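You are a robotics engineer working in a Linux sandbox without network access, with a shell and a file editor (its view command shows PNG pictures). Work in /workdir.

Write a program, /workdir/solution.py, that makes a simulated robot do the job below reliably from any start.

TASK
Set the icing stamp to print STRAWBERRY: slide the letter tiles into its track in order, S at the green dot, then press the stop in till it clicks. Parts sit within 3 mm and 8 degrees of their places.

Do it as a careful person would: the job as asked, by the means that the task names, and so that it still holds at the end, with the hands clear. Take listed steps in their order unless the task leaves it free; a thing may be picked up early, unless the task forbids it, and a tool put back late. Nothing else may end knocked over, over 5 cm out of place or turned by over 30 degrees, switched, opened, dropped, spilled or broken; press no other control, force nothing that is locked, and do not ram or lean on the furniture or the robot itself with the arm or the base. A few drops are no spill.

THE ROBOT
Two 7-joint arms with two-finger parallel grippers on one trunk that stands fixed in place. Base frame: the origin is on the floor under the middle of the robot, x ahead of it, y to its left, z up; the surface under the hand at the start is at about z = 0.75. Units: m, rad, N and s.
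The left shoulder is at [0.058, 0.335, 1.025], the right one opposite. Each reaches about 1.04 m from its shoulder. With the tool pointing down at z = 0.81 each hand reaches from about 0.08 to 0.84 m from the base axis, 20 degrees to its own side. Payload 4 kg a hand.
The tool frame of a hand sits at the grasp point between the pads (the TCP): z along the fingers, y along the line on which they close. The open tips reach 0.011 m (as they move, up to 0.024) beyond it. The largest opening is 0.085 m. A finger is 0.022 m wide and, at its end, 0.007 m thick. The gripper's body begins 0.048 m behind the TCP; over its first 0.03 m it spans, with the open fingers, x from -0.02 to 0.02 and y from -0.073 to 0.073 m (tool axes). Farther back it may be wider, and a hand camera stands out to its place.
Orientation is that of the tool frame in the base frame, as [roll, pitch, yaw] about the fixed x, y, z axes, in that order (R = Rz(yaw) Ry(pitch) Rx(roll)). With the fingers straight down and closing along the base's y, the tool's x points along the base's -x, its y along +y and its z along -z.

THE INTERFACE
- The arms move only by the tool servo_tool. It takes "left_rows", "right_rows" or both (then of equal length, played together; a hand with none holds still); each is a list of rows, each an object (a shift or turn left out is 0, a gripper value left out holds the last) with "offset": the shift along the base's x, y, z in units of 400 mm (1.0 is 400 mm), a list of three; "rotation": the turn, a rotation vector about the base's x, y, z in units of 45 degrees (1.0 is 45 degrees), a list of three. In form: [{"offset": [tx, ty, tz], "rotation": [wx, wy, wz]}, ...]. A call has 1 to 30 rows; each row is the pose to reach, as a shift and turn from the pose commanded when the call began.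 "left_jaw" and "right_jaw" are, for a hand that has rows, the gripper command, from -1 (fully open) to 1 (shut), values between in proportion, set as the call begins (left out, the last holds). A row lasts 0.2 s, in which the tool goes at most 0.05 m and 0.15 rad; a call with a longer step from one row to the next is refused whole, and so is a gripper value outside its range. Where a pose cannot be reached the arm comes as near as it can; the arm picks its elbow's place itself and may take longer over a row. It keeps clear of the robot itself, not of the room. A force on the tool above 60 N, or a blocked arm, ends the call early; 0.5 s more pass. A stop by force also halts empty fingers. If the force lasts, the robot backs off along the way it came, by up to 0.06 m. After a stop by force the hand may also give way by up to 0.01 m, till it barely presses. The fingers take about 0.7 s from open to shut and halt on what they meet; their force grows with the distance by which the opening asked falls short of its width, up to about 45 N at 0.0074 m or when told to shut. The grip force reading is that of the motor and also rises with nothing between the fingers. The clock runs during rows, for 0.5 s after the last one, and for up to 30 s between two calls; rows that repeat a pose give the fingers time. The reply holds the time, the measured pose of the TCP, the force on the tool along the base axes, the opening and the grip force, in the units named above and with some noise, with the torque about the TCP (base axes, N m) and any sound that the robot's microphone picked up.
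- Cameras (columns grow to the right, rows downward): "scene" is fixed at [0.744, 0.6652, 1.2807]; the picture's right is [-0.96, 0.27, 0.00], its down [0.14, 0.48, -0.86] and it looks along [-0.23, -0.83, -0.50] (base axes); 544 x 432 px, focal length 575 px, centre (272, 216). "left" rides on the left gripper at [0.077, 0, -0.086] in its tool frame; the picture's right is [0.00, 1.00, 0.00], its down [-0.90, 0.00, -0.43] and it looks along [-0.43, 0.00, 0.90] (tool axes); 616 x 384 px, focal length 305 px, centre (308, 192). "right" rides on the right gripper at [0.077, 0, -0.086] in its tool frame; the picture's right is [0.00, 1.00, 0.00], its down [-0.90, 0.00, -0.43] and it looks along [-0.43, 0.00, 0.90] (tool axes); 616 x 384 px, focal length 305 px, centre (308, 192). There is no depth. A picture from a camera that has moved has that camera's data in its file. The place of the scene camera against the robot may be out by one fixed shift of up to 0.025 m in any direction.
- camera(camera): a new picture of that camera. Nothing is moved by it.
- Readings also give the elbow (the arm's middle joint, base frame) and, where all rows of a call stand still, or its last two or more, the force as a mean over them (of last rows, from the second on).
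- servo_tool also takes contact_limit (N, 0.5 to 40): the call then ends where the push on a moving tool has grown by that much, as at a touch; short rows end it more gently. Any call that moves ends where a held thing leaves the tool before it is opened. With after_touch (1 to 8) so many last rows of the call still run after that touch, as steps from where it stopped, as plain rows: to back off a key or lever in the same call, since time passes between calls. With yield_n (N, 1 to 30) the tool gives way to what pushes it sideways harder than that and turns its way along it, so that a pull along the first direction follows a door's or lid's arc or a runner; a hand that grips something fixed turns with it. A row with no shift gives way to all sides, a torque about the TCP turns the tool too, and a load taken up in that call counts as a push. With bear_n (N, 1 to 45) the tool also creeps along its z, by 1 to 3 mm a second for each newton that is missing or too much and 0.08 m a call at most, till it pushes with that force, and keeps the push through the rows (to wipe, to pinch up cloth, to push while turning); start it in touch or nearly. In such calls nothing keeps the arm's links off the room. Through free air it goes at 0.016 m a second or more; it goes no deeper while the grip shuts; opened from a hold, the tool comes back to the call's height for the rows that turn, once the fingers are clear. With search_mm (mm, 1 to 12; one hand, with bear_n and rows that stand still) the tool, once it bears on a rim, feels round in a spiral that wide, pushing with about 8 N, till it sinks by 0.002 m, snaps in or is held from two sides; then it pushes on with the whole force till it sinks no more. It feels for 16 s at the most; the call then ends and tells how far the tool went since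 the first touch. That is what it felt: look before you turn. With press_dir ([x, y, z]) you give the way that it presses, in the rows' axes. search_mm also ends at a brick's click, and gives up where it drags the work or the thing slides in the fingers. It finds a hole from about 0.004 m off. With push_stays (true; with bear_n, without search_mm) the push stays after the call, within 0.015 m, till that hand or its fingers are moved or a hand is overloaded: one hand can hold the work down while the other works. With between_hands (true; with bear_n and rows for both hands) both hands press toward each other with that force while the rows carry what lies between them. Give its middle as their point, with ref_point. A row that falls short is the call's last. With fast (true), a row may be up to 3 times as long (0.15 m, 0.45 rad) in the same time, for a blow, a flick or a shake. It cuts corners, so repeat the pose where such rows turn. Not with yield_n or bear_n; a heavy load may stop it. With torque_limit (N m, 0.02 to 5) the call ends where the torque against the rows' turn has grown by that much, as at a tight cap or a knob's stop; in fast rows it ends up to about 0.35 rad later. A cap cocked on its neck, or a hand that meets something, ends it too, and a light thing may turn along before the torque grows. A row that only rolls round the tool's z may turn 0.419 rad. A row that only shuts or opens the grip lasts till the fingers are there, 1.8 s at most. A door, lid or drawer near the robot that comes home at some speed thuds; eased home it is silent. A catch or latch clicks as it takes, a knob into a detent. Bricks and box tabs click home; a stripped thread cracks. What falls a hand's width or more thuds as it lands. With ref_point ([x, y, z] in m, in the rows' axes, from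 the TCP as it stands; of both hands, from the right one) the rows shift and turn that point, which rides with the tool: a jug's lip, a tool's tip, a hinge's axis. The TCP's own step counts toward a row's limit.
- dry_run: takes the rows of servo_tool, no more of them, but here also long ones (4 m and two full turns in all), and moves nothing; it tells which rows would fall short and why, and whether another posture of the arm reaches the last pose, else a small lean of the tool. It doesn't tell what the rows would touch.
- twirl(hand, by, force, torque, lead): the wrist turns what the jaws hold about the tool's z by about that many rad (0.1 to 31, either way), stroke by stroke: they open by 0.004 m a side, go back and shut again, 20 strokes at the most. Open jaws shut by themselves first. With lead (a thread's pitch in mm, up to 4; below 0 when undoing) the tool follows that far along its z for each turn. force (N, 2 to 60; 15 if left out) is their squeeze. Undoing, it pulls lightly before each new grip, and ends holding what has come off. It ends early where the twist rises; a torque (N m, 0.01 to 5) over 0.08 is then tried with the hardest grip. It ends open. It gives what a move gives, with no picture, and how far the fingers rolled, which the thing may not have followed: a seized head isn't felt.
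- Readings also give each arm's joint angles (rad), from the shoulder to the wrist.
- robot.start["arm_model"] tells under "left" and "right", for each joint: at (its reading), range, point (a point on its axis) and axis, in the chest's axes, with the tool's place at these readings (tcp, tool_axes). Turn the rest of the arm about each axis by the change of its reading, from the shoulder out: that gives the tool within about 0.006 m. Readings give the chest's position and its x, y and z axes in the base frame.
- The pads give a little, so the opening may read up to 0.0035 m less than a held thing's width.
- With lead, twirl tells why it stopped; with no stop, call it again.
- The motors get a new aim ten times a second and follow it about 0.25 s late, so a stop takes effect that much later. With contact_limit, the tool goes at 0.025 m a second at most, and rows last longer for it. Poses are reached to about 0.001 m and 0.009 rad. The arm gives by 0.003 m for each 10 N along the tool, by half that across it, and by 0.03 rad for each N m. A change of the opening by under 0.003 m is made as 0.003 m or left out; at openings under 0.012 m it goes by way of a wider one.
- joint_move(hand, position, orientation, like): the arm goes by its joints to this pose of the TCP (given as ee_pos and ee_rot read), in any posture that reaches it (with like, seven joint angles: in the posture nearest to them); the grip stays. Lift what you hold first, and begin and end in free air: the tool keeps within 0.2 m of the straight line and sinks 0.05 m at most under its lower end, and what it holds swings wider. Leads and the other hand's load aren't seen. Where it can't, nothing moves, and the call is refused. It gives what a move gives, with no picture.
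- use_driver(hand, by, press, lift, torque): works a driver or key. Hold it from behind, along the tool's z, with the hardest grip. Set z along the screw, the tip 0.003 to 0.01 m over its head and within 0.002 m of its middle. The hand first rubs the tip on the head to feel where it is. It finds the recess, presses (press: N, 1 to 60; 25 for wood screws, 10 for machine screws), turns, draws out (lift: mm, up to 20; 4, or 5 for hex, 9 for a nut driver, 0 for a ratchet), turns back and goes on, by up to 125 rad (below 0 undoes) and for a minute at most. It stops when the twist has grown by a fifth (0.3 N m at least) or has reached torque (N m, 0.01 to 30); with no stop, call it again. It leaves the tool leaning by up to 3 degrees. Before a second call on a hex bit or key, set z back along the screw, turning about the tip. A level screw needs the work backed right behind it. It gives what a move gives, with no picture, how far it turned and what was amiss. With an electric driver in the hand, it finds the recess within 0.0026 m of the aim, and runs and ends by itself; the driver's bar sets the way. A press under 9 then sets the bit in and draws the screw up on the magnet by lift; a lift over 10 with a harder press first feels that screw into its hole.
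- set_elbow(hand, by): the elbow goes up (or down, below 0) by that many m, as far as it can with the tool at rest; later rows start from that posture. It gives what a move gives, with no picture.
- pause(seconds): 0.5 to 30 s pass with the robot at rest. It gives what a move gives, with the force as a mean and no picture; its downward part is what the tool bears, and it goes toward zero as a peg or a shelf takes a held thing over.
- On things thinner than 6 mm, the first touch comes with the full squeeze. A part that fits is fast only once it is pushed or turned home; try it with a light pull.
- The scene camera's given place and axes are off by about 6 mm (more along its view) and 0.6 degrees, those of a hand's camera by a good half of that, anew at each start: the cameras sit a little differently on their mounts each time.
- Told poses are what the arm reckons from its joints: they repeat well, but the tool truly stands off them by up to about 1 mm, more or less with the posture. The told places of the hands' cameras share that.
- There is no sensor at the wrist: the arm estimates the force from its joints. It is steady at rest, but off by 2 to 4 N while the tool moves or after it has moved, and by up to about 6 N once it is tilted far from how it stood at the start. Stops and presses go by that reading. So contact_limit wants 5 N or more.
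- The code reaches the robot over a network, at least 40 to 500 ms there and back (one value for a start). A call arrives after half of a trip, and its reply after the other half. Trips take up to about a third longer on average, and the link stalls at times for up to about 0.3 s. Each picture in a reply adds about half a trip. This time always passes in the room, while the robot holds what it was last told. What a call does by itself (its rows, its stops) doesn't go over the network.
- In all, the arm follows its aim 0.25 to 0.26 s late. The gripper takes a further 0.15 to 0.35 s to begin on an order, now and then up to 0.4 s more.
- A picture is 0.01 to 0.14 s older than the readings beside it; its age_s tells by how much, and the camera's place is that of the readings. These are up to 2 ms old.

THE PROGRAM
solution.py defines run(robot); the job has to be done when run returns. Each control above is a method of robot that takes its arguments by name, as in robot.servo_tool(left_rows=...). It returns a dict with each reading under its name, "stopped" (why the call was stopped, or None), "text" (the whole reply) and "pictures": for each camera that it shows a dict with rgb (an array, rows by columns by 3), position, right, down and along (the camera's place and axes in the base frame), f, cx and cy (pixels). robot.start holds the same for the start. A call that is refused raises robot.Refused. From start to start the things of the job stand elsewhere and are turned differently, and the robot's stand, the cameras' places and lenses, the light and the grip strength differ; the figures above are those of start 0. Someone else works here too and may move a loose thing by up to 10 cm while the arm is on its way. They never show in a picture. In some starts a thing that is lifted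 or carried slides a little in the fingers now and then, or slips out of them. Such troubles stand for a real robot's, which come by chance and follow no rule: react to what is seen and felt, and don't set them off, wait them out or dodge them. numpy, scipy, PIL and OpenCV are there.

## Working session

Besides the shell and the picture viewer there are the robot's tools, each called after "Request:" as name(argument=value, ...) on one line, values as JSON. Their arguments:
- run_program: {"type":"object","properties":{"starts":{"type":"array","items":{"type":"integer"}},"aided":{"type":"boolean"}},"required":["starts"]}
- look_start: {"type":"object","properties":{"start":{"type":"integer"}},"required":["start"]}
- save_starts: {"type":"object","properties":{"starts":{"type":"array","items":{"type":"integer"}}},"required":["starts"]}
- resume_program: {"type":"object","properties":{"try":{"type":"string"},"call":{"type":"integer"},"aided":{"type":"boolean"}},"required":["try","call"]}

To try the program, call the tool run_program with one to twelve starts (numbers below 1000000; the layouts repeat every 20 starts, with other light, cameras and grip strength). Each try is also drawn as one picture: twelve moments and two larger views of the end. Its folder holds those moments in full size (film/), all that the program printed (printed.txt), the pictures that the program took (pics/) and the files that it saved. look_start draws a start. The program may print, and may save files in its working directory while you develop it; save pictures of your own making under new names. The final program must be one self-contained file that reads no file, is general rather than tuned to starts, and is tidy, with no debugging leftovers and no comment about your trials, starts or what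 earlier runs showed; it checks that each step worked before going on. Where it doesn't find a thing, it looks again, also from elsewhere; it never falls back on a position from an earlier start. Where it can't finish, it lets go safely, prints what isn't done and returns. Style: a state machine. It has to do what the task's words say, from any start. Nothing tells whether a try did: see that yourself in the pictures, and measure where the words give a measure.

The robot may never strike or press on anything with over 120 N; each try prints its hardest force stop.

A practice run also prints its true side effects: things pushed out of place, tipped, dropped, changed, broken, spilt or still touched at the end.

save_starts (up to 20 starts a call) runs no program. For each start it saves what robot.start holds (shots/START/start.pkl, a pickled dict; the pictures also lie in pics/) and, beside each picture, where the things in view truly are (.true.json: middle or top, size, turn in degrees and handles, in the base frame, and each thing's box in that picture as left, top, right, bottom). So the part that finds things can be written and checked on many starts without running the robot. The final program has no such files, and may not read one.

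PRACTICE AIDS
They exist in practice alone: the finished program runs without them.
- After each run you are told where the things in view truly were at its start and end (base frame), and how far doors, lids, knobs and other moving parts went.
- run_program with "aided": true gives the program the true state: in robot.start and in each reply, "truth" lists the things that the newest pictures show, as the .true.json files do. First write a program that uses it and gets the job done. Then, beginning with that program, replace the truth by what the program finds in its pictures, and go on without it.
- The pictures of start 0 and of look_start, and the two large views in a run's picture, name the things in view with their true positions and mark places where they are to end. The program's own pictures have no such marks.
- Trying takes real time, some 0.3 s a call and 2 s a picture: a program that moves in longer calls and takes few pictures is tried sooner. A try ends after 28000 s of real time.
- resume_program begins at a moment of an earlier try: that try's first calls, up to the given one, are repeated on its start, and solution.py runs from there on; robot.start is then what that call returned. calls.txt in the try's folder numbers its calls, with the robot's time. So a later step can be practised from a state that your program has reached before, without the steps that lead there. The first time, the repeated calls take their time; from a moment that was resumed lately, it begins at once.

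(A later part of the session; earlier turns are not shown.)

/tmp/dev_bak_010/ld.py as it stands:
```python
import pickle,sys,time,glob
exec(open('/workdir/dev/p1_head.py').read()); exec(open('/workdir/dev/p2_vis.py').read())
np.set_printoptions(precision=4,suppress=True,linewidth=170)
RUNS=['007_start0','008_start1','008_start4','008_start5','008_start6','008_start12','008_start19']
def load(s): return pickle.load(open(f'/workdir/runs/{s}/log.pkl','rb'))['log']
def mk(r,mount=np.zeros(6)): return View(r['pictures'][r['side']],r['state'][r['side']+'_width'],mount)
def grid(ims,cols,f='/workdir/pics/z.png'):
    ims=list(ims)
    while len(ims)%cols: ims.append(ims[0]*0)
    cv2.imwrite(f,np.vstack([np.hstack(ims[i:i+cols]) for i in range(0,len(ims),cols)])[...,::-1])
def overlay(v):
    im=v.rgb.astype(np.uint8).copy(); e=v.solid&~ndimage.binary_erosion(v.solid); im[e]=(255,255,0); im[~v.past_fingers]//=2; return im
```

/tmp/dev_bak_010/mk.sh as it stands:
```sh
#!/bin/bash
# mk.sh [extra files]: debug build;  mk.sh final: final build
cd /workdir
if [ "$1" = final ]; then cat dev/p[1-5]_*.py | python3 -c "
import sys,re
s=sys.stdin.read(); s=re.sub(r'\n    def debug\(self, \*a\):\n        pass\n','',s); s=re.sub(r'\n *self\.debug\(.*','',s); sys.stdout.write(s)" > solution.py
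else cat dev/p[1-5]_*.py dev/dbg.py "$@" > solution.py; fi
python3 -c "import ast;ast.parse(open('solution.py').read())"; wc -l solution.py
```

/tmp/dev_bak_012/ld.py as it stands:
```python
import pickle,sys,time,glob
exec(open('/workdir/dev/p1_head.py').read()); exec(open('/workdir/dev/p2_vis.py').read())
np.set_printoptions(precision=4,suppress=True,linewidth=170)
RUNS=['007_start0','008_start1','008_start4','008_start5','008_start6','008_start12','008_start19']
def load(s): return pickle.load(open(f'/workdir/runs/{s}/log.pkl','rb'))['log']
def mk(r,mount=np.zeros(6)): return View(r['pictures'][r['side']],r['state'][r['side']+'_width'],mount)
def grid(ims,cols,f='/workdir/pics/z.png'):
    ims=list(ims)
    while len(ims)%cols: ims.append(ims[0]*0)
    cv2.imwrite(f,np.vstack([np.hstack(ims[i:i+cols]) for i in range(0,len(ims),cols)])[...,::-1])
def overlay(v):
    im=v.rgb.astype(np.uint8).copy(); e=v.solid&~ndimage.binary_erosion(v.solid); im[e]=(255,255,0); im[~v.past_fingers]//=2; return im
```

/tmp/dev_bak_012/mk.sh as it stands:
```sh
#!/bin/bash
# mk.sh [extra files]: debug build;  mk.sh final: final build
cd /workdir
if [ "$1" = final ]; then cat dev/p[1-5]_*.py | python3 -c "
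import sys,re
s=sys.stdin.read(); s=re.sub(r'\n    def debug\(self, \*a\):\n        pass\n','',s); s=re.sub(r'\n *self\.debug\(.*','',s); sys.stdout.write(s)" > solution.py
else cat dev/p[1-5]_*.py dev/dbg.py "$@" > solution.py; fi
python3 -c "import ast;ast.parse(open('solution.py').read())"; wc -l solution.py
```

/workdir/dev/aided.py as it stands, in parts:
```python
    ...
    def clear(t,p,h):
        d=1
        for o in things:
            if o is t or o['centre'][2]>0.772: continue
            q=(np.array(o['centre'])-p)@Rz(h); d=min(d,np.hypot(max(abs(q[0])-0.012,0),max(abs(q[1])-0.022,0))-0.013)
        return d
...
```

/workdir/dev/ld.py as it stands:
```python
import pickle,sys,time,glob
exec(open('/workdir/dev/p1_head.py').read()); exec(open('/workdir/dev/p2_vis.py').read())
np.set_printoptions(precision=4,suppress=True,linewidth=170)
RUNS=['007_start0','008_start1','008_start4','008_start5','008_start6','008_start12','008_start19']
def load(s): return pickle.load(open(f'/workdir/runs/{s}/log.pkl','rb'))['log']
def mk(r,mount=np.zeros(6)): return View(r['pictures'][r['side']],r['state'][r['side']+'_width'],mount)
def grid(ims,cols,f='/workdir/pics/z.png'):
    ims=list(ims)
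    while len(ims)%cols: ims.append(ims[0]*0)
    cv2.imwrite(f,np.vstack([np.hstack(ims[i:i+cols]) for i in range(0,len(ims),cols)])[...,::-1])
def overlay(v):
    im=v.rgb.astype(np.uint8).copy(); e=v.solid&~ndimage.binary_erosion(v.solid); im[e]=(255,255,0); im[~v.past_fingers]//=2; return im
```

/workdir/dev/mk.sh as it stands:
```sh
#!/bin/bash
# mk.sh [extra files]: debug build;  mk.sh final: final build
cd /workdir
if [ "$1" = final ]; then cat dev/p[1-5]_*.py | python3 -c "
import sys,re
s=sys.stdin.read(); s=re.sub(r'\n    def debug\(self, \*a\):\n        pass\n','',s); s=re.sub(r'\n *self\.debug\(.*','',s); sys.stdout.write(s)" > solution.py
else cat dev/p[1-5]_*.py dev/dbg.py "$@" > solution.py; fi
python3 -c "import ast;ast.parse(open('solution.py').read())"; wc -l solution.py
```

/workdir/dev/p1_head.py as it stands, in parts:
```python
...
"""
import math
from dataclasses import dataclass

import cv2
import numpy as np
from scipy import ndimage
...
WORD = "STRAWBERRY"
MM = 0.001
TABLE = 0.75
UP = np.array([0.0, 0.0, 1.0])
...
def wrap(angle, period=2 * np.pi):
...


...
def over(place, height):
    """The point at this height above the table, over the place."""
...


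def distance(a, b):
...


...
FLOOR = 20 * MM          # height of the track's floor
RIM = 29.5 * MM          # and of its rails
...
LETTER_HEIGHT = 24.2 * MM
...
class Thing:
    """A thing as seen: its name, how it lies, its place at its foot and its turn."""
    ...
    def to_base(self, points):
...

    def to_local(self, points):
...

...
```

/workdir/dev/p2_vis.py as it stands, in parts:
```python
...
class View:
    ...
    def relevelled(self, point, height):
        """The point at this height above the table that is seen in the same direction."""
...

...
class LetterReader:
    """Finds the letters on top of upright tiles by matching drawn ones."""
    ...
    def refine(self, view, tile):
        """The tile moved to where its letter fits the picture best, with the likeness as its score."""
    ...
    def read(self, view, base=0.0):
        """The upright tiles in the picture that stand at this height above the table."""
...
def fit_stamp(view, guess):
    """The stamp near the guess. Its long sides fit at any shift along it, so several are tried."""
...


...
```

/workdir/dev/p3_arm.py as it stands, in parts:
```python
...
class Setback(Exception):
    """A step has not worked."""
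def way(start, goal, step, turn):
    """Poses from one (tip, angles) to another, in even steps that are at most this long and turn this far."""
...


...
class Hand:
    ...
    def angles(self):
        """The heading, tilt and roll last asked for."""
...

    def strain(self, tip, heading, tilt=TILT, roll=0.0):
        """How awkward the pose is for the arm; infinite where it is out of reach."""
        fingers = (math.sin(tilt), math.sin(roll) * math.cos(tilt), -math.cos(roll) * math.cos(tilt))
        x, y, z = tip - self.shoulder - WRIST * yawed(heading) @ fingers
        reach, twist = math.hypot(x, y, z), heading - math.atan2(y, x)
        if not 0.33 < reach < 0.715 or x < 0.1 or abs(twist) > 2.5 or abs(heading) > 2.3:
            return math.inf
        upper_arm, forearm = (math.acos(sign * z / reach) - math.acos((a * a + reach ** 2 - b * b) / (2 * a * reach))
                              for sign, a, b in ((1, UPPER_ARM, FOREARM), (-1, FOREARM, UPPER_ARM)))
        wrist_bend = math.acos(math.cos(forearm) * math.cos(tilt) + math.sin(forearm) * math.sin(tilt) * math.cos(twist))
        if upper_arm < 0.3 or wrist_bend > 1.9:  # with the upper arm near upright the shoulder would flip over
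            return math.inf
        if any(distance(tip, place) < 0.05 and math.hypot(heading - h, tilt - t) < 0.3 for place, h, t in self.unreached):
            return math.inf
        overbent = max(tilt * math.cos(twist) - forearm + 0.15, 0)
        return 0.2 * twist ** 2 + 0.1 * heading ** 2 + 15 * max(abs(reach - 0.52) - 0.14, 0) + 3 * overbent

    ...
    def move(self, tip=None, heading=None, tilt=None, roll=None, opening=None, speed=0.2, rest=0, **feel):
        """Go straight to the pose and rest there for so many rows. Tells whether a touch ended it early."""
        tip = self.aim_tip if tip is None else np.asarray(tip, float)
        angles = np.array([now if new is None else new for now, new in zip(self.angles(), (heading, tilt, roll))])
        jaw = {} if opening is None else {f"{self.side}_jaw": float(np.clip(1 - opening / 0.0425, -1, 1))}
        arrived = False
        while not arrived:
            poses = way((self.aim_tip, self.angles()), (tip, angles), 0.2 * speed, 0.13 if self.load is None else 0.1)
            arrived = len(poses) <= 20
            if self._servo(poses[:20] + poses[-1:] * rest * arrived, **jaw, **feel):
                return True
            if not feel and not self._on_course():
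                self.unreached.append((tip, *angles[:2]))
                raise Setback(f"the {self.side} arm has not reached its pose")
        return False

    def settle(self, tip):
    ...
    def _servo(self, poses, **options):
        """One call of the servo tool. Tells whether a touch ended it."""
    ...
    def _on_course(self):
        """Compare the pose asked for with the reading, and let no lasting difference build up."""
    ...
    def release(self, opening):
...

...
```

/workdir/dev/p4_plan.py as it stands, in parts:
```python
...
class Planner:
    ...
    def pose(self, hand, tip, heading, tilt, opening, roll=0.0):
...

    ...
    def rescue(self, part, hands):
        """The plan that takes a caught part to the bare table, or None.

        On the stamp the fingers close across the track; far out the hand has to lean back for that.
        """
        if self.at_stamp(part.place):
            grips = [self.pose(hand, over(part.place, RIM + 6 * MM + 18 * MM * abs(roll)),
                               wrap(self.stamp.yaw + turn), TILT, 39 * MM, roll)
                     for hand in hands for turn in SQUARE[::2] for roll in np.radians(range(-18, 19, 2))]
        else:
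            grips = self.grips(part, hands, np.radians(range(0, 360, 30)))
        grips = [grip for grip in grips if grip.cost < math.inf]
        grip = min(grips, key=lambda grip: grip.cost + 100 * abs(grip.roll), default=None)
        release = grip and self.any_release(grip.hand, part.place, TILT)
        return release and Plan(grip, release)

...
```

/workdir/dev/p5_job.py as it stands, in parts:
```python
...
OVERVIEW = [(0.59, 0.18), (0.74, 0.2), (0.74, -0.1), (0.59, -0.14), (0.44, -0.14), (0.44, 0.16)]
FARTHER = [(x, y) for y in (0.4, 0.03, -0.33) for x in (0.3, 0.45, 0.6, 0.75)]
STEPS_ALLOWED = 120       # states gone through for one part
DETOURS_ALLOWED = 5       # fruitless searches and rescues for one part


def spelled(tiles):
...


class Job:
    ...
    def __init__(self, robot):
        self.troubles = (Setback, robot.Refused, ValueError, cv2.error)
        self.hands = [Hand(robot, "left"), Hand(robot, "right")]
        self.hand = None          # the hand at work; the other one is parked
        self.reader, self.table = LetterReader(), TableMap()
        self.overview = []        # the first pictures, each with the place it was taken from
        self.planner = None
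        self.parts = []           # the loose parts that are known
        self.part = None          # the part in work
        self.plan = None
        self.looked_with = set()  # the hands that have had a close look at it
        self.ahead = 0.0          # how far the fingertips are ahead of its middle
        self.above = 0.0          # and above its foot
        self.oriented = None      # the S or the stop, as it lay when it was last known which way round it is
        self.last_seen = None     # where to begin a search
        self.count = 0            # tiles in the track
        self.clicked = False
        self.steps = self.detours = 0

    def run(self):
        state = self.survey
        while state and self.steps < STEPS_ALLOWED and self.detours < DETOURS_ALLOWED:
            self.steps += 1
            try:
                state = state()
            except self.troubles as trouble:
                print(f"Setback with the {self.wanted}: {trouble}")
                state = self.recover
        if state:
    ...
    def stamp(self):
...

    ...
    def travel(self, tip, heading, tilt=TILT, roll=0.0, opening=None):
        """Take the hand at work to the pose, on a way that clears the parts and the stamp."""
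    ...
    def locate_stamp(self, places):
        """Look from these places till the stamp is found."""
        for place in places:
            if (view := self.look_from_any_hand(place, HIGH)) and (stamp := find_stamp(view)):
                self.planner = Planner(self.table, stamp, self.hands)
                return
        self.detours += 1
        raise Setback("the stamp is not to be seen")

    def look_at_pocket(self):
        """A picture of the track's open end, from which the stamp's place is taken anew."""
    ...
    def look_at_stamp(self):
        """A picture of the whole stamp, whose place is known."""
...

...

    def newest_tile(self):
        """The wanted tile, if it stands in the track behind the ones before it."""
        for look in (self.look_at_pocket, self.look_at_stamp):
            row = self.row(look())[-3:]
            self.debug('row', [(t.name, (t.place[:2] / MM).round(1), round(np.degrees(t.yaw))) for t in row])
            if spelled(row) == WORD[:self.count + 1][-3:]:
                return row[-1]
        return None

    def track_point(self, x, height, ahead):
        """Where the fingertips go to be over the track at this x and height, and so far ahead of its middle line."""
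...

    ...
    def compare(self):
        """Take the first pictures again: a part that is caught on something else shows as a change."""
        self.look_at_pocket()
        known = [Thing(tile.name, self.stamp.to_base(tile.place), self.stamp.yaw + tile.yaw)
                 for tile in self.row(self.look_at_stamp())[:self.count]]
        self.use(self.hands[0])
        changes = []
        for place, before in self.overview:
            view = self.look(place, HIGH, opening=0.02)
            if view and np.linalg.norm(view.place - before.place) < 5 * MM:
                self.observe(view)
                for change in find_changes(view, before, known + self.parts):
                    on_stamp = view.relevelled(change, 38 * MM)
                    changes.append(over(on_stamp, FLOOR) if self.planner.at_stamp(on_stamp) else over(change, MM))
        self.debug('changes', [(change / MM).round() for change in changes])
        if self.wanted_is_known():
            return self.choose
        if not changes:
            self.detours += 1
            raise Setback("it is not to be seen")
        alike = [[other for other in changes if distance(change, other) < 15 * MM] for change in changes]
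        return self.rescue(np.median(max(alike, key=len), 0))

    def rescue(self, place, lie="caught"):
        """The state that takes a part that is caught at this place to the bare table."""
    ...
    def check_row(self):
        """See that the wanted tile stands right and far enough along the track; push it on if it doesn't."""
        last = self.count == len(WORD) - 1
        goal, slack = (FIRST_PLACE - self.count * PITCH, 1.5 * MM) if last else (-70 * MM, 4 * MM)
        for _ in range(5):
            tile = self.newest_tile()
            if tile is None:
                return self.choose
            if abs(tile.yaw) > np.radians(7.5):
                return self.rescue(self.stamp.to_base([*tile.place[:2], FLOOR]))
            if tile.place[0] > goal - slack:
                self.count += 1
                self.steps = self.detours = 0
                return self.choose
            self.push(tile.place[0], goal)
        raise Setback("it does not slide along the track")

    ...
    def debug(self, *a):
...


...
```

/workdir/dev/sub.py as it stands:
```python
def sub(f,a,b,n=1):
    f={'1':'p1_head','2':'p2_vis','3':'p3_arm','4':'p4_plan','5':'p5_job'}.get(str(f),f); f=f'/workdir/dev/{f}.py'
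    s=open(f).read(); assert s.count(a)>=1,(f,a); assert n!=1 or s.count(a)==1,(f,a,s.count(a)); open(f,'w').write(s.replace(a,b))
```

```bash
cd /workdir; ls runs | tail -20; grep -v " pic " runs/021_start38/trace.txt | grep -n "FORCED\|SETBACK\|search\|compare\|changes\|parked" | cut -c1-260 | head -30; echo; grep -v " pic " runs/021_start37/trace.txt | grep -n "FORCED\|SETBACK\|search\|compare\|changes\|grip\|width\|row" | cut -c1-260 | sed -n 15,60p
```

```text
012_start28
012_start29
012_start30
012_start31
013_start22
014_start31
015_start31
016_start22
017_start22
018_start24
018_start32
018_start33
018_start34
018_start35
018_start36
019_start22
020_start22
021_start37
021_start38
021_start39
2:   6.2   parked right from [-0.43  0.58 -1.13  1.46  0.53  1.43  2.43]
3:  42.3   parked left from [ 0.85  1.1   0.65  0.89 -0.12  1.28 -1.58]
4:  58.1   parked right from [-0.53  0.94 -1.01  1.69  0.68  0.63  0.46]
21: 111.8   FORCED DROP scraper
27: 117.0 search 
58: 208.0   FORCED DROP 30
64: 211.1 search 
65: 227.2   parked left from [ 0.6   0.94  0.61  0.99 -0.45  0.89 -0.11]
66: 240.7   parked right from [ 0.76  0.93 -0.46  0.98  0.83  1.15 -1.31]
67: 267.5   parked left from [ 1.55  0.43  0.97  2.09  0.12  0.62 -1.27]
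68: 274.2 SETBACK the right arm has not reached its pose at [317.35 330.03 810.16] [-159.06 -524.62   60.16] j=[1.244, 1.145, -0.476, 0.801, 0.909, 1.316, -1.721] stopped=None
71: 278.1 SETBACK the right hand does not come up at [317.43 329.99 810.15] [-159.04 -524.54   60.15] j=[1.243, 1.143, -0.476, 0.808, 0.911, 1.309, -1.726] stopped=None
74: 281.9 SETBACK the right hand does not come up at [317.43 329.99 810.15] [-159.04 -524.54   60.15] j=[1.243, 1.143, -0.476, 0.808, 0.911, 1.309, -1.726] stopped=None
77: 285.8 SETBACK the right hand does not come up at [317.33 329.99 810.15] [-159.01 -524.63   60.15] j=[1.243, 1.143, -0.476, 0.808, 0.911, 1.309, -1.726] stopped=None
80: 289.7 SETBACK the right hand does not come up at [317.43 329.99 810.15] [-159.04 -524.54   60.15] j=[1.243, 1.143, -0.476, 0.808, 0.911, 1.309, -1.726] stopped=None
83: 293.6 SETBACK the right hand does not come up at [317.43 329.99 810.15] [-159.04 -524.54   60.15] j=[1.243, 1.143, -0.476, 0.808, 0.911, 1.309, -1.726] stopped=None
86: 297.5 SETBACK the right hand does not come up at [317.43 329.99 810.15] [-159.04 -524.54   60.15] j=[1.243, 1.143, -0.476, 0.808, 0.911, 1.309, -1.726] stopped=None
89: 301.3 SETBACK the right hand does not come up at [317.33 329.99 810.15] [-159.01 -524.63   60.15] j=[1.243, 1.143, -0.476, 0.808, 0.911, 1.309, -1.726] stopped=None
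92: 305.2 SETBACK the right hand does not come up at [317.43 329.99 810.15] [-159.04 -524.54   60.15] j=[1.243, 1.143, -0.476, 0.808, 0.911, 1.309, -1.726] stopped=None
95: 309.1 SETBACK the right hand does not come up at [317.33 329.99 810.15] [-159.01 -524.63   60.15] j=[1.243, 1.143, -0.476, 0.808, 0.911, 1.309, -1.726] stopped=None
98: 313.1 SETBACK the right hand does not come up at [317.33 329.99 810.15] [-159.01 -524.63   60.15] j=[1.243, 1.143, -0.476, 0.808, 0.911, 1.309, -1.726] stopped=None
101: 316.9 SETBACK the right hand does not come up at [317.33 329.99 810.15] [-159.01 -524.63   60.15] j=[1.243, 1.143, -0.476, 0.808, 0.911, 1.309, -1.726] stopped=None
104: 320.8 SETBACK the right hand does not come up at [317.33 329.99 810.15] [-159.01 -524.63   60.15] j=[1.243, 1.143, -0.476, 0.808, 0.911, 1.309, -1.726] stopped=None
107: 324.7 SETBACK the right hand does not come up at [317.43 329.99 810.15] [-159.04 -524.54   60.15] j=[1.243, 1.143, -0.476, 0.808, 0.911, 1.309, -1.726] stopped=None
110: 328.6 SETBACK the right hand does not come up at [317.33 329.99 810.15] [-159.01 -524.63   60.15] j=[1.243, 1.143, -0.476, 0.808, 0.911, 1.309, -1.726] stopped=None
113: 332.4 SETBACK the right hand does not come up at [317.43 329.99 810.15] [-159.04 -524.54   60.15] j=[1.243, 1.143, -0.476, 0.808, 0.911, 1.309, -1.726] stopped=None
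116: 336.3 SETBACK the right hand does not come up at [317.43 329.99 810.15] [-159.04 -524.54   60.15] j=[1.243, 1.143, -0.476, 0.808, 0.911, 1.309, -1.726] stopped=None
119: 340.2 SETBACK the right hand does not come up at [317.33 329.99 810.15] [-159.01 -524.63   60.15] j=[1.243, 1.143, -0.476, 0.808, 0.911, 1.309, -1.726] stopped=None
122: 344.0 SETBACK the right hand does not come up at [317.43 329.99 810.15] [-159.04 -524.54   60.15] j=[1.243, 1.143, -0.476, 0.808, 0.911, 1.309, -1.726] stopped=None
125: 347.9 SETBACK the right hand does not come up at [317.33 329.99 810.15] [-159.01 -524.63   60.15] j=[1.243, 1.143, -0.476, 0.808, 0.911, 1.309, -1.726] stopped=None

37: 317.1   width 22.1 [644.27 320.12 766.39]
41: 332.8 search 
45: 348.0 grip tile on its side [594.38 245.2 ] yaw 20 left h 0.36 t -0.44 cost 0.5/0.9 -> [0.6 0.2] h 0.70 c 1.3
46: 356.5   width 18.4 [597.33 246.41 759.85]
50: 369.6 search 
53: 374.5 grip T upright [595.63 197.8 ] yaw 41 left h 0.71 t 0.45 cost 0.4/3.4 -> [0.6 0.2] h -1.04 c 0.3
54: 382.1   width 18.0 [597.49 198.98 767.66]
59: 400.6 grip T upright [599.69 198.71] yaw 301 left h 0.54 t 0.45 cost 0.2/0.2
60: 408.1   width 19.9 [601.76 199.6  767.09]
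65: 423.5 check_row 
66: 425.9   row [('S', ([-33.2,   0.6]), 2), ('T', ([-69.5,   0.8]), 0)]
69: 429.9 grip R upright [568.93 112.31] yaw 245 left h -0.43 t 0.45 cost 0.4/0.4
70: 438.3   width 19.9 [570.45 111.15 767.34]
75: 454.2 check_row 
76: 456.5   row [('S', ([-12.8,   0.6]), 2), ('T', ([-32.8,   0.6]), 3), ('R', ([-68.9,   0.6]), 0)]
79: 459.6 grip A upright [747.46 282.53] yaw 270 left h 0.00 t 0.45 cost 0.3/0.3
80: 467.9   width 19.9 [749.42 282.68 767.34]
81: 474.2   FORCED DROP 30
83: 474.2 check_row 
84: 475.9   row [('S', ([-13. ,   0.6]), 2), ('T', ([-33. ,   0.6]), 3), ('R', ([-69. ,   0.4]), 0)]
85: 478.4   row [('S', ([-13.4,   0.4]), 2), ('T', ([-33.4,   0.3]), 4), ('R', ([-69.5,   0.1]), 0)]
87: 478.4 search 
95: 638.1 compare 
97: 669.3   changes [([735., 186., 770.]), ([736., 114., 770.]), ([743., 186., 770.]), ([744., 115., 770.]), ([748.,  54., 770.])]
98: 669.3 grip tile caught [739.35 185.95] yaw 271 left h -1.55 t 0.45 cost 11.7/0.0 -> [0.65 0.18] h 0.00 c 3.1
99: 680.6   width 18.0 [739.68 185.97 786.79]
101: 698.0 SETBACK the left arm has not reached its pose at [676.66 149.9  786.91] [-29.86 -65.25  36.91] j=[-0.045, 0.833, -0.347, 1.613, 0.059, 0.323, 0.506] stopped=None
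104: 715.0 SETBACK the left arm has not reached its pose at [676.86 149.96 786.86] [-29.92 -65.04  36.86] j=[0.635, 0.812, 0.433, 1.669, -0.463, 0.293, 0.012] stopped=None
105: 715.0 SETBACK the left arm has not reached its pose at [676.86 149.96 786.86] [-29.92 -65.04  36.86] j=[0.635, 0.812, 0.433, 1.669, -0.463, 0.293, 0.012] stopped=None
108: 730.1 SETBACK the left arm has not reached its pose at [677.42 224.87 786.84] [-104.8   -63.     36.84] j=[0.414, 0.761, 0.302, 1.744, -0.48, 0.22, 0.211] stopped=None
109: 730.1 SETBACK the left arm has not reached its pose at [677.42 224.87 786.84] [-104.8   -63.     36.84] j=[0.414, 0.761, 0.302, 1.744, -0.48, 0.22, 0.211] stopped=None
112: 747.2 SETBACK the left arm has not reached its pose at [677.7  224.35 788.98] [-104.28  -62.74   38.98] j=[0.103, 0.747, -0.016, 1.737, -0.442, 0.216, 0.644] stopped=None
113: 747.2 SETBACK the left arm has not reached its pose at [677.7  224.35 788.98] [-104.28  -62.74   38.98] j=[0.103, 0.747, -0.016, 1.737, -0.442, 0.216, 0.644] stopped=None
116: 765.7 SETBACK the left arm has not reached its pose at [676.63 224.58 787.01] [-104.53  -63.8    37.01] j=[0.733, 0.876, 0.7, 1.67, -0.616, 0.403, -0.154] stopped=None
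117: 765.7 SETBACK the left arm has not reached its pose at [676.63 224.58 787.01] [-104.53  -63.8    37.01] j=[0.733, 0.876, 0.7, 1.67, -0.616, 0.403, -0.154] stopped=None
120: 783.2 SETBACK the left arm has not reached its pose at [679.62 222.03 802.44] [-101.92  -60.87   52.44] j=[-0.113, 0.775, -0.22, 1.644, -0.365, 0.37, 1.004] stopped=None
121: 783.2 SETBACK the left arm has not reached its pose at [679.62 222.03 802.44] [-101.92  -60.87   52.44] j=[-0.113, 0.775, -0.22, 1.644, -0.365, 0.37, 1.004] stopped=None
124: 786.8 SETBACK the left arm has not reached its pose at [632.03 194.47 785.06] [ -75.31 -108.99   35.06] j=[0.995, 0.991, 0.972, 1.642, -0.675, 0.635, -0.592] stopped=None
125: 786.8 SETBACK the left arm has not reached its pose at [632.03 194.47 785.06] [ -75.31 -108.99   35.06] j=[0.995, 0.991, 0.972, 1.642, -0.675, 0.635, -0.592] stopped=None
128: 802.0 SETBACK the left arm has not reached its pose at [601.21 125.23 784.53] [  -6.69 -141.17   34.53] j=[0.798, 0.74, 0.48, 1.873, -0.543, 0.201, 0.012] stopped=None
129: 802.0 SETBACK the left arm has not reached its pose at [601.21 125.23 784.53] [  -6.69 -141.17   34.53] j=[0.798, 0.74, 0.48, 1.873, -0.543, 0.201, 0.012] stopped=None
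132: 823.5 SETBACK the left arm has not reached its pose at [551.18 175.54 784.67] [ -57.98 -190.2    34.67] j=[1.058, 0.78, 0.794, 2.011, -0.757, 0.264, -0.154] stopped=None
133: 823.5 SETBACK the left arm has not reached its pose at [551.18 175.54 784.67] [ -57.98 -190.2    34.67] j=[1.058, 0.78, 0.794, 2.011, -0.757, 0.264, -0.154] stopped=None
136: 841.6 SETBACK the left arm has not reached its pose at [676.61 174.26 784.81] [-54.22 -64.81  34.81] j=[0.271, 0.764, 0.089, 1.705, -0.527, 0.239, 0.613] stopped=None
137: 841.6 SETBACK the left arm has not reached its pose at [676.61 174.26 784.81] [-54.22 -64.81  34.81] j=[0.271, 0.764, 0.089, 1.705, -0.527, 0.239, 0.613] stopped=None
140: 864.1 SETBACK the left arm has not reached its pose at [676.44 247.3  790.8 ] [-127.24  -63.54   40.8 ] j=[0.89, 1.051, 1.031, 1.555, -0.745, 0.677, -0.468] stopped=None
```

```bash
cd /workdir; python3 - <<'E'
import json,glob,numpy as np
for s in range(20):
    fs=glob.glob(f'shots/{s}/**/*.true.json',recursive=True)
    T={}
    for f in fs:
        d=json.load(open(f))
        L=d if isinstance(d,list) else d.get('things',d)
        for t in L: T[t['name']]=t
    if s==0: print(list(T), T[list(T)[0]])
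    st=[t for n,t in T.items() if 'stamp' in n]
    P=np.array([t.get('centre',t.get('top')) for n,t in T.items() if 'tile' in n or 'stop' in n])
    print(s,[ (np.round(t.get('centre'),2).tolist(),round(t.get('turn',t.get('yaw_deg',0)))) for t in st],len(P),P.min(0)[:2].round(2),P.max(0)[:2].round(2))
E
```

```text
['icing stamp', 'letter s tile', 'letter t tile', 'letter r tile', 'letter a tile', 'letter w tile', 'letter b tile', 'letter e tile', 'letter y tile', 'end stop', 'icing scraper', 'strawberry', 'front carrier clip'] {'name': 'icing stamp', 'centre': [0.727, 0.084, 0.767], 'size': [0.254, 0.044, 0.035], 'yaw': -98.0, 'tilt': 0, 'foot_top_z': [0.75, 0.785], 'box': [44, 263, 248, 319]}
0 [([0.73, 0.08, 0.77], 0)] 9 [ 0.54 -0.14] [0.66 0.18]
1 [([0.76, -0.08, 0.77], 0)] 9 [ 0.59 -0.27] [0.69 0.02]
2 [([0.66, 0.12, 0.77], 0)] 9 [ 0.48 -0.08] [0.61 0.31]
3 [([0.74, -0.07, 0.77], 0)] 9 [ 0.55 -0.26] [0.66 0.03]
4 [([0.82, 0.08, 0.77], 0)] 9 [ 0.55 -0.11] [0.75 0.22]
5 [([0.76, -0.03, 0.77], 0)] 9 [ 0.53 -0.23] [0.67 0.15]
6 [([0.78, -0.02, 0.77], 0)] 9 [ 0.53 -0.23] [0.66 0.1 ]
7 [([0.78, 0.02, 0.77], 0)] 9 [ 0.6  -0.12] [0.72 0.18]
8 [([0.75, -0.03, 0.77], 0)] 9 [ 0.54 -0.22] [0.69 0.15]
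9 [([0.73, 0.13, 0.77], 0)] 9 [ 0.53 -0.06] [0.65 0.27]
10 [([0.73, -0.03, 0.77], 0)] 9 [ 0.48 -0.18] [0.64 0.16]
11 [([0.81, 0.09, 0.77], 0)] 9 [ 0.59 -0.04] [0.74 0.19]
12 [([0.69, -0.01, 0.77], 0)] 9 [ 0.53 -0.2 ] [0.75 0.05]
13 [([0.79, 0.13, 0.77], 0)] 9 [ 0.58 -0.09] [0.72 0.28]
14 [([0.72, 0.08, 0.77], 0)] 9 [ 0.53 -0.14] [0.66 0.26]
15 [([0.72, -0.07, 0.77], 0)] 9 [ 0.53 -0.28] [0.78 0.05]
16 [([0.72, -0.06, 0.77], 0)] 9 [ 0.56 -0.3 ] [0.65 0.08]
17 [([0.74, 0.12, 0.77], 0)] 9 [ 0.53 -0.1 ] [0.75 0.28]
18 [([0.78, 0.04, 0.77], 0)] 9 [ 0.53 -0.19] [0.69 0.15]
19 [([0.8, 0.14, 0.77], 0)] 9 [0.58 0.01] [0.73 0.24]
```

```bash
cd /workdir; cat > dev/t9.py <<'E'
exec(open('/workdir/dev/ld.py').read())
R=LetterReader()
def rows(run, tags=('check_row','compare')):
    L=load(run); out=[]
    for i,r in enumerate(L):
        if r['tag'] not in tags or not r['stamp']: continue
        v=mk(r,r['mount']); st=Thing('stamp',*r['stamp']); st=fit_stamp(v,st)
        if st.score<0.6: continue
        for t in R.read(v,FLOOR):
            p=st.to_local(t.place)
            if abs(p[1])<0.012 and abs(p[0])<0.12:
                sc=[R.refine(v,Thing(t.name,v.relevelled(t.place+UP*LETTER_HEIGHT,FLOOR+h*MM+LETTER_HEIGHT)-UP*LETTER_HEIGHT,t.yaw)).score for h in (-9.5,0,9.5)]
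                out.append((i,t.name,round(p[0]*1e3),round(p[1]*1e3,1),round(np.degrees(wrap(t.yaw-st.yaw))),round((v.place[2]-TABLE)*1e3),np.round(sc,3)))
    return out
if __name__=='__main__':
    for run in sys.argv[1:]:
        print(run)
        for o in rows(run)[:40]: print('  ',*o)
E
python3 dev/t9.py 021_start39 021_start38 | head -70
```

```text
021_start39
   22 S -71 -0.3 -1 188 [0.946 0.991 0.926]
   26 S -70 -0.2 -1 188 [0.943 0.984 0.914]
   27 S -71 -0.3 180 212 [0.956 0.983 0.93 ]
   33 S -34 -0.2 176 188 [0.941 0.977 0.902]
   33 T -69 -0.3 0 188 [0.991 0.969 0.931]
   36 R -69 -0.5 0 188 [0.944 0.975 0.941]
   36 T -33 -0.2 -3 188 [0.993 0.984 0.956]
   36 S -13 -0.2 177 188 [0.921 0.984 0.931]
   40 R -70 -0.5 0 189 [0.951 0.973 0.929]
   40 S -14 -0.2 -4 189 [0.937 0.98  0.915]
   40 T -34 -0.2 -2 189 [0.988 0.976 0.944]
   41 R -70 -0.6 0 212 [0.964 0.97  0.931]
   41 T -34 -0.3 -3 212 [0.985 0.971 0.945]
   41 S -14 -0.3 -4 212 [0.96  0.987 0.936]
   73 R -70 -0.5 0 187 [0.948 0.973 0.933]
   73 T -33 -0.2 -3 187 [0.993 0.985 0.958]
   73 S -14 -0.2 -4 187 [0.931 0.985 0.926]
   74 R -70 -0.6 0 213 [0.964 0.971 0.936]
   74 T -34 -0.2 -3 213 [0.988 0.976 0.95 ]
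   74 S -14 -0.3 -4 213 [0.962 0.988 0.938]
   76 R -70 -0.7 0 272 [0.951 0.956 0.938]
   76 T -34 -0.3 -2 272 [0.967 0.962 0.95 ]
   76 S -14 -0.4 176 272 [0.953 0.97  0.952]
   77 R -70 -0.4 0 272 [0.948 0.95  0.932]
   77 T -34 -0.1 -3 272 [0.97  0.967 0.955]
   81 R -69 -0.5 0 188 [0.952 0.973 0.93 ]
   81 S -13 -0.2 176 188 [0.934 0.982 0.925]
   81 T -33 -0.2 -3 188 [0.991 0.978 0.946]
   82 R -70 -0.5 0 212 [0.962 0.97  0.936]
   82 T -34 -0.1 -3 212 [0.988 0.977 0.954]
   82 S -14 -0.2 -3 212 [0.956 0.991 0.947]
   117 R -69 -0.5 0 188 [0.956 0.97  0.918]
   117 S -13 -0.2 -4 188 [0.937 0.976 0.909]
   117 T -33 -0.3 -3 188 [0.991 0.976 0.941]
   118 R -70 -0.5 0 213 [0.967 0.979 0.945]
   118 T -34 -0.2 -3 213 [0.987 0.977 0.954]
   118 S -14 -0.3 -3 213 [0.962 0.991 0.94 ]
   120 R -70 -0.7 0 273 [0.954 0.962 0.948]
   120 T -33 -0.4 -3 273 [0.959 0.952 0.939]
   120 S -13 -0.4 177 273 [0.962 0.969 0.938]
021_start38
   20 S -69 0.2 179 195 [0.93  0.974 0.91 ]
   22 S -68 0.3 179 196 [0.931 0.971 0.907]
   23 S -68 0.0 -1 219 [0.953 0.975 0.919]
   29 T -70 -0.3 0 194 [0.99  0.977 0.948]
   29 S -39 -0.2 1 194 [0.924 0.976 0.92 ]
   32 R -70 -0.3 0 194 [0.955 0.969 0.93 ]
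   32 T -34 0.1 4 194 [0.968 0.951 0.919]
   32 S -14 0.1 -177 194 [0.911 0.964 0.906]
   34 R -69 -0.4 0 195 [0.956 0.972 0.93 ]
   34 T -34 0.1 3 195 [0.979 0.962 0.931]
   34 S -14 0.1 3 195 [0.922 0.971 0.914]
   35 A 32 2.0 1 220 [0.953 0.964 0.953]
   35 R -69 -0.3 0 220 [0.947 0.945 0.907]
   35 T -34 0.2 3 220 [0.97  0.945 0.917]
   35 S -14 0.2 -177 220 [0.949 0.963 0.898]
```

```bash
cd /workdir; cat runs/012_*/trace.txt runs/018_*/trace.txt | grep " row " | grep -o "\]), *-\?[0-9]*)" | tr -d '])(, ' | sort -n | uniq -c
```

```text
      5 -4
     10 -3
     24 -2
    118 -1
    193 0
     32 1
     97 2
    478 3
     83 4
```

```bash
cd /workdir; grep -n "pic\|compare\|changes" runs/021_start37/trace.txt | awk '$2>630 && $2<675' | cut -c1-100; python3 - <<'E'
exec(open('/workdir/dev/ld.py').read())
L=load('021_start37')
idx=[i for i,r in enumerate(L) if r['tag']=='compare']
print(idx)
R=LetterReader()
r=L[idx[1]]; v=mk(r,r['mount']); st=fit_stamp(v,Thing('stamp',*r['stamp']))
print([(t.name,(st.to_local(t.place)*1e3).round()) for t in R.read(v,FLOOR)])
print([(t['name'],(st.to_local(t['centre'])*1e3).round(),t['tilt']) for t in r['truth'] if 'tile' in t['name']])
grid([L[i]['pictures'][L[i]['side']]['rgb'] for i in (idx[1],idx[2],idx[3],0)],2)
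E
```

```text
228: 631.9   pic 133
229: 635.2   pic 134
230: 638.1   pic 135
231: 638.1 compare 
233: 647.9   pic 136
234: 650.7   pic 137
235: 653.8   pic 138
236: 656.7   pic 139
237: 660.7   pic 140
238: 663.1   pic 141
239: 665.5   pic 142
240: 669.3   pic 143
241: 669.3   changes [([735., 186., 770.]), ([736., 114., 770.]), ([743., 186., 770.]), ([744., 115.
[66, 67, 68, 69, 70, 71, 72, 73, 136, 137, 138, 139, 140, 141, 142, 143]
[('A', array([-146.,    3.,   20.])), ('S', array([-69.,  -0.,  20.]))]
[('letter s tile', array([-70.,   0.,  32.]), 0), ('letter t tile', array([-204.,  -95.,   12.]), 90), ('letter r tile', array([ 142., -202.,   12.]), 0), ('letter a tile', array([-162.,    8.,   12.]), 0), ('letter w tile', array([  64., -213.,   12.]), 0), ('letter b tile', array([-111.,  -80.,   12.]), 0), ('letter e tile', array([ 97., -71.,  12.]), 0), ('letter r tile', array([   5., -173.,   12.]), 0), ('letter r tile', array([ 14., -62.,  12.]), 0), ('letter y tile', array([  59., -157.,   12.]), 0)]
```

View /workdir/pics/z.png

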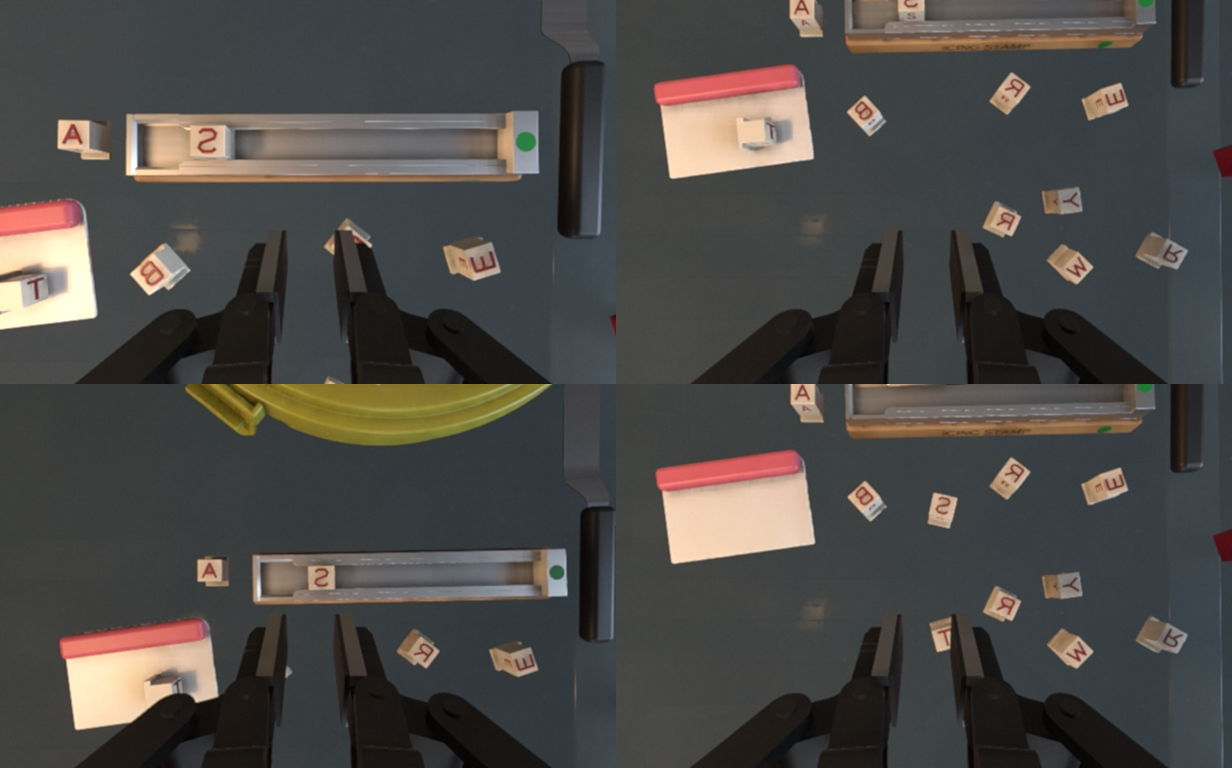

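```bash
cd /workdir; python3 - <<'E'
exec(open('/workdir/dev/ld.py').read())
L=load('021_start37')
R=LetterReader()
r=L[137]; v=mk(r,r['mount']); st=fit_stamp(v,Thing('stamp',*r['stamp']))
print([(t.name,(st.to_local(t.place)*1e3).round()) for t in R.read(v,FLOOR)])
print([(t['name'],(st.to_local(t['centre'])*1e3).round(),t['tilt']) for t in r['truth'] if 'tile' in t['name']])
grid([L[i]['pictures'][L[i]['side']]['rgb'] for i in (137,139,136,1)],2)
E
```

```text
[('A', array([32.,  2., 20.])), ('R', array([-69.,   0.,  20.])), ('T', array([-33.,   0.,  20.])), ('S', array([-13.,   0.,  20.]))]
[('letter s tile', array([-14.,   2.,  32.]), 0), ('letter t tile', array([-34.,   1.,  32.]), 0), ('letter r tile', array([ 141., -202.,   12.]), 0), ('letter a tile', array([29.,  1., 41.]), 0), ('letter w tile', array([  63., -213.,   12.]), 0), ('letter b tile', array([-111.,  -79.,   12.]), 0), ('letter e tile', array([ 97., -71.,  12.]), 0), ('letter r tile', array([-70.,   1.,  32.]), 0), ('letter r tile', array([ 14., -62.,  12.]), 0), ('letter y tile', array([  58., -157.,   12.]), 0)]
```

View /workdir/pics/z.png

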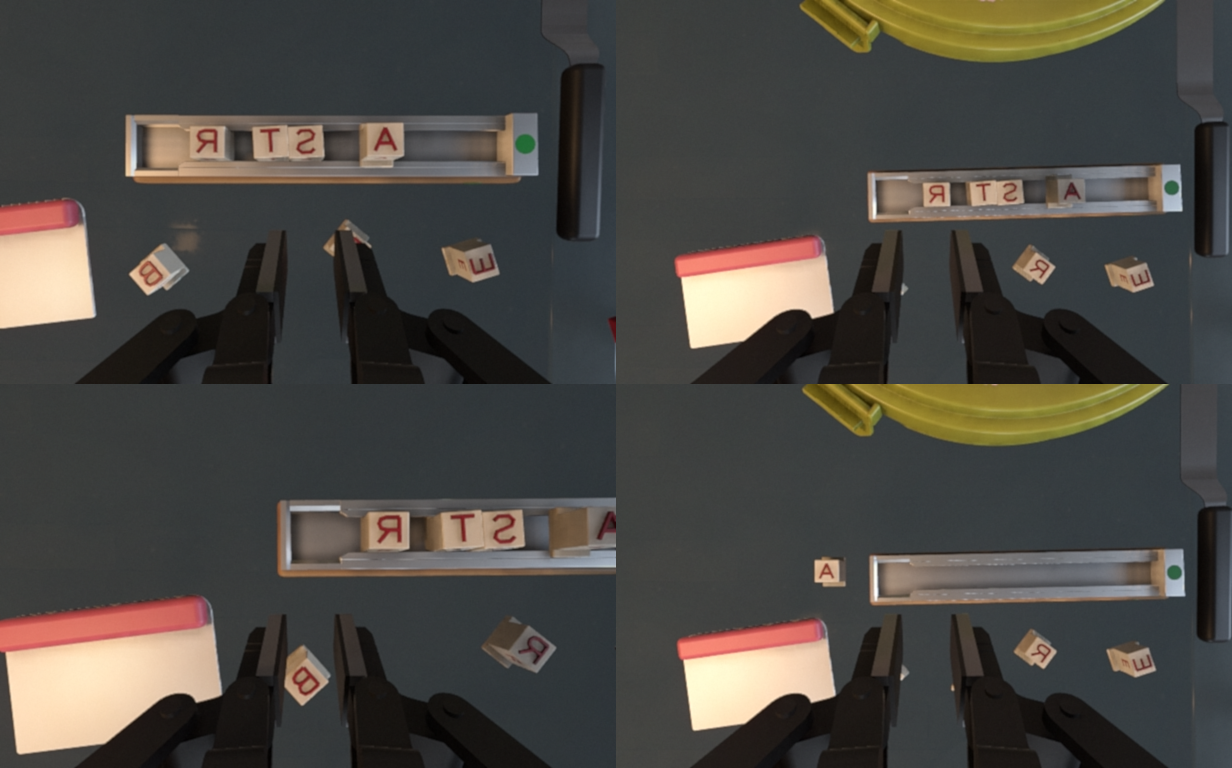

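```bash
cd /workdir; cp -r dev /tmp/dev_bak_021; python3 - <<'E'
exec(open('/workdir/dev/sub.py').read())
sub(1,'''import math
from dataclasses import dataclass
''','''import math
from collections import Counter
from dataclasses import dataclass
from difflib import SequenceMatcher
''')
sub(3,'''        if not 0.33 < reach < 0.715 or x < 0.1 or abs(twist) > 2.5 or abs(heading) > 2.3:
            return math.inf
''','''        if not 0.33 < reach < 0.715 or abs(twist) > 2.5 or abs(heading) > 2.3:
            return math.inf
        if x < 0.1 or math.hypot(x, y + 2 * self.shoulder[1]) < 0.27:  # at the trunk, or at the other shoulder
            return math.inf
''')
sub(3,'''            poses = way((self.aim_tip, self.angles()), (tip, angles), 0.2 * speed, 0.13 if self.load is None else 0.1)
            arrived = len(poses) <= 20
''','''            start = self.aim_tip, self.angles()
            poses = way(start, (tip, angles), 0.2 * speed, 0.13 if self.load is None else 0.1)
            arrived = len(poses) <= 20
''')
sub(3,'''                self.unreached.append((tip, *angles[:2]))
''','''                self.unreached.append((tip, *angles[:2]))
                self._servo(way((self.aim_tip, self.angles()), start, 0.2 * speed, 0.13)[:30])
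                self._on_course()
''')
sub(4,'''            grips = [self.pose(hand, over(part.place, RIM + 6 * MM + 18 * MM * abs(roll)),
''','''            grips = [self.pose(hand, part.place + UP * (RIM - FLOOR + 6 * MM + 18 * MM * abs(roll)),
''')
sub(5,'''for x in (0.3, 0.45, 0.6, 0.75)]
STEPS_ALLOWED = 120       # states gone through for one part
DETOURS_ALLOWED = 5       # fruitless searches and rescues for one part
''','''for x in (0.35, 0.5, 0.64, 0.78)]
ALLOWED = {"steps": 150, "setbacks": 15, "detours": 6}  # for one part; a detour is a rescue or a fruitless search
''')
sub(5,'''        self.steps = self.detours = 0

    def run(self):
        state = self.survey
        while state and self.steps < STEPS_ALLOWED and self.detours < DETOURS_ALLOWED:
            self.steps += 1
            try:
                state = state()
            except self.troubles as trouble:
                print(f"Setback with the {self.wanted}: {trouble}")
''','''        self.spent = Counter()    # of what is allowed

    def run(self):
        state = self.survey
        while state and all(self.spent[name] < most for name, most in ALLOWED.items()):
            self.spent["steps"] += 1
            try:
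                state = state()
            except self.troubles as trouble:
                print(f"Setback with the {self.wanted}: {trouble}")
                self.spent["setbacks"] += 1
''')
sub(5,'self.steps = self.detours = 0','self.spent.clear()')
sub(5,'self.detours += 1','self.spent["detours"] += 1',0)
sub(5,'''    def newest_tile(self):
        """The wanted tile, if it stands in the track behind the ones before it."""
        for look in (self.look_at_pocket, self.look_at_stamp):
            row = self.row(look())[-3:]
            self.debug('row', [(t.name, (t.place[:2] / MM).round(1), round(np.degrees(t.yaw))) for t in row])
            if spelled(row) == WORD[:self.count + 1][-3:]:
                return row[-1]
        return None
''','''    def placed(self, row):
        """Those tiles of the row that were put in before the wanted one."""
        matches = SequenceMatcher(None, spelled(row), WORD[:self.count]).get_matching_blocks()
        return [tile for start, _, length in matches for tile in row[start:start + length]]

    def ends_with_wanted(self, row):
        self.debug('row', [(t.name, (t.place[:2] / MM).round(1), round(np.degrees(t.yaw))) for t in row[-4:]])
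        return spelled(row[-3:]) == WORD[:self.count + 1][-3:]

    def rides_high(self, tile):
        """Whether the tile stands on the rails and not under them: it then seems to shift between two pictures."""
        places = [other.place[0] for look in (self.look_at_stamp, self.look_at_pocket) for other in self.row(look())
                  if distance(other.place, tile.place) < 10 * MM]
        self.debug('rides', np.array(places) / MM)
        return len(places) == 2 and np.ptp(places) > 3 * MM
''')
sub(5,'''        known = [Thing(tile.name, self.stamp.to_base(tile.place), self.stamp.yaw + tile.yaw)
                 for tile in self.row(self.look_at_stamp())[:self.count]]
''','''        known = [Thing(tile.name, self.stamp.to_base(tile.place), self.stamp.yaw + tile.yaw)
                 for tile in self.placed(self.row(self.look_at_stamp()))]
        base = FLOOR + 16 * MM * (len(known) < self.count)  # what hides a letter lies on top of the row
''')
sub(5,'''                    on_stamp = view.relevelled(change, 38 * MM)
                    changes.append(over(on_stamp, FLOOR) if''','''                    on_stamp = view.relevelled(change, base + 18 * MM)
                    changes.append(over(on_stamp, base) if''')
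sub(5,'''            tile = self.newest_tile()
            if tile is None:
                return self.choose
            if abs(tile.yaw) > np.radians(7.5):
                return self.rescue(self.stamp.to_base([*tile.place[:2], FLOOR]))
''','''            if not (self.ends_with_wanted(row := self.row(self.look_at_pocket()))
                    or self.ends_with_wanted(row := self.row(self.look_at_stamp()))):
                strays = [tile for tile in row if tile not in self.placed(row)]
                if len(row) > self.count and spelled(strays) == self.wanted:
                    return self.rescue(self.stamp.to_base(strays[0].place))
                return self.choose
            tile = row[-1]
            if abs(tile.yaw) > np.radians(7.5) or self.spent["setbacks"] and self.rides_high(tile):
                return self.rescue(self.stamp.to_base(tile.place))
''')
E
cat > dev/s3.py <<'E'

DONE = set()
def _drop(name):
    f = getattr(Job, name)
    def g(self):
        where = {0: (-30, 0, .066), 2: (30, 0.004, .08), 3: (-101, 0.002, .07), 4: (-107, 0.008, .08), 5: (-20, 0.002, .075), 7: (-107, -0.004, .075), 8: (-107, 0.002, .062), 10: (-106, 0.009, .075)}.get(self.count)
        if where is None or self.count in DONE: return f(self)
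        DONE.add(self.count); hand = self.hand
        self.look_at_pocket()
        self.travel(self.track_point(where[0] * MM, where[2], where[1]), self.planner.heading)
        hand.release(0.04); self.debug('FORCED DROP', where)
        raise Setback('it has slipped out of the fingers')
    setattr(Job, name, g)
_drop('insert_tile'); _drop('insert_stop')
E
dev/mk.sh dev/s3.py
```

```text
1593 solution.py
```

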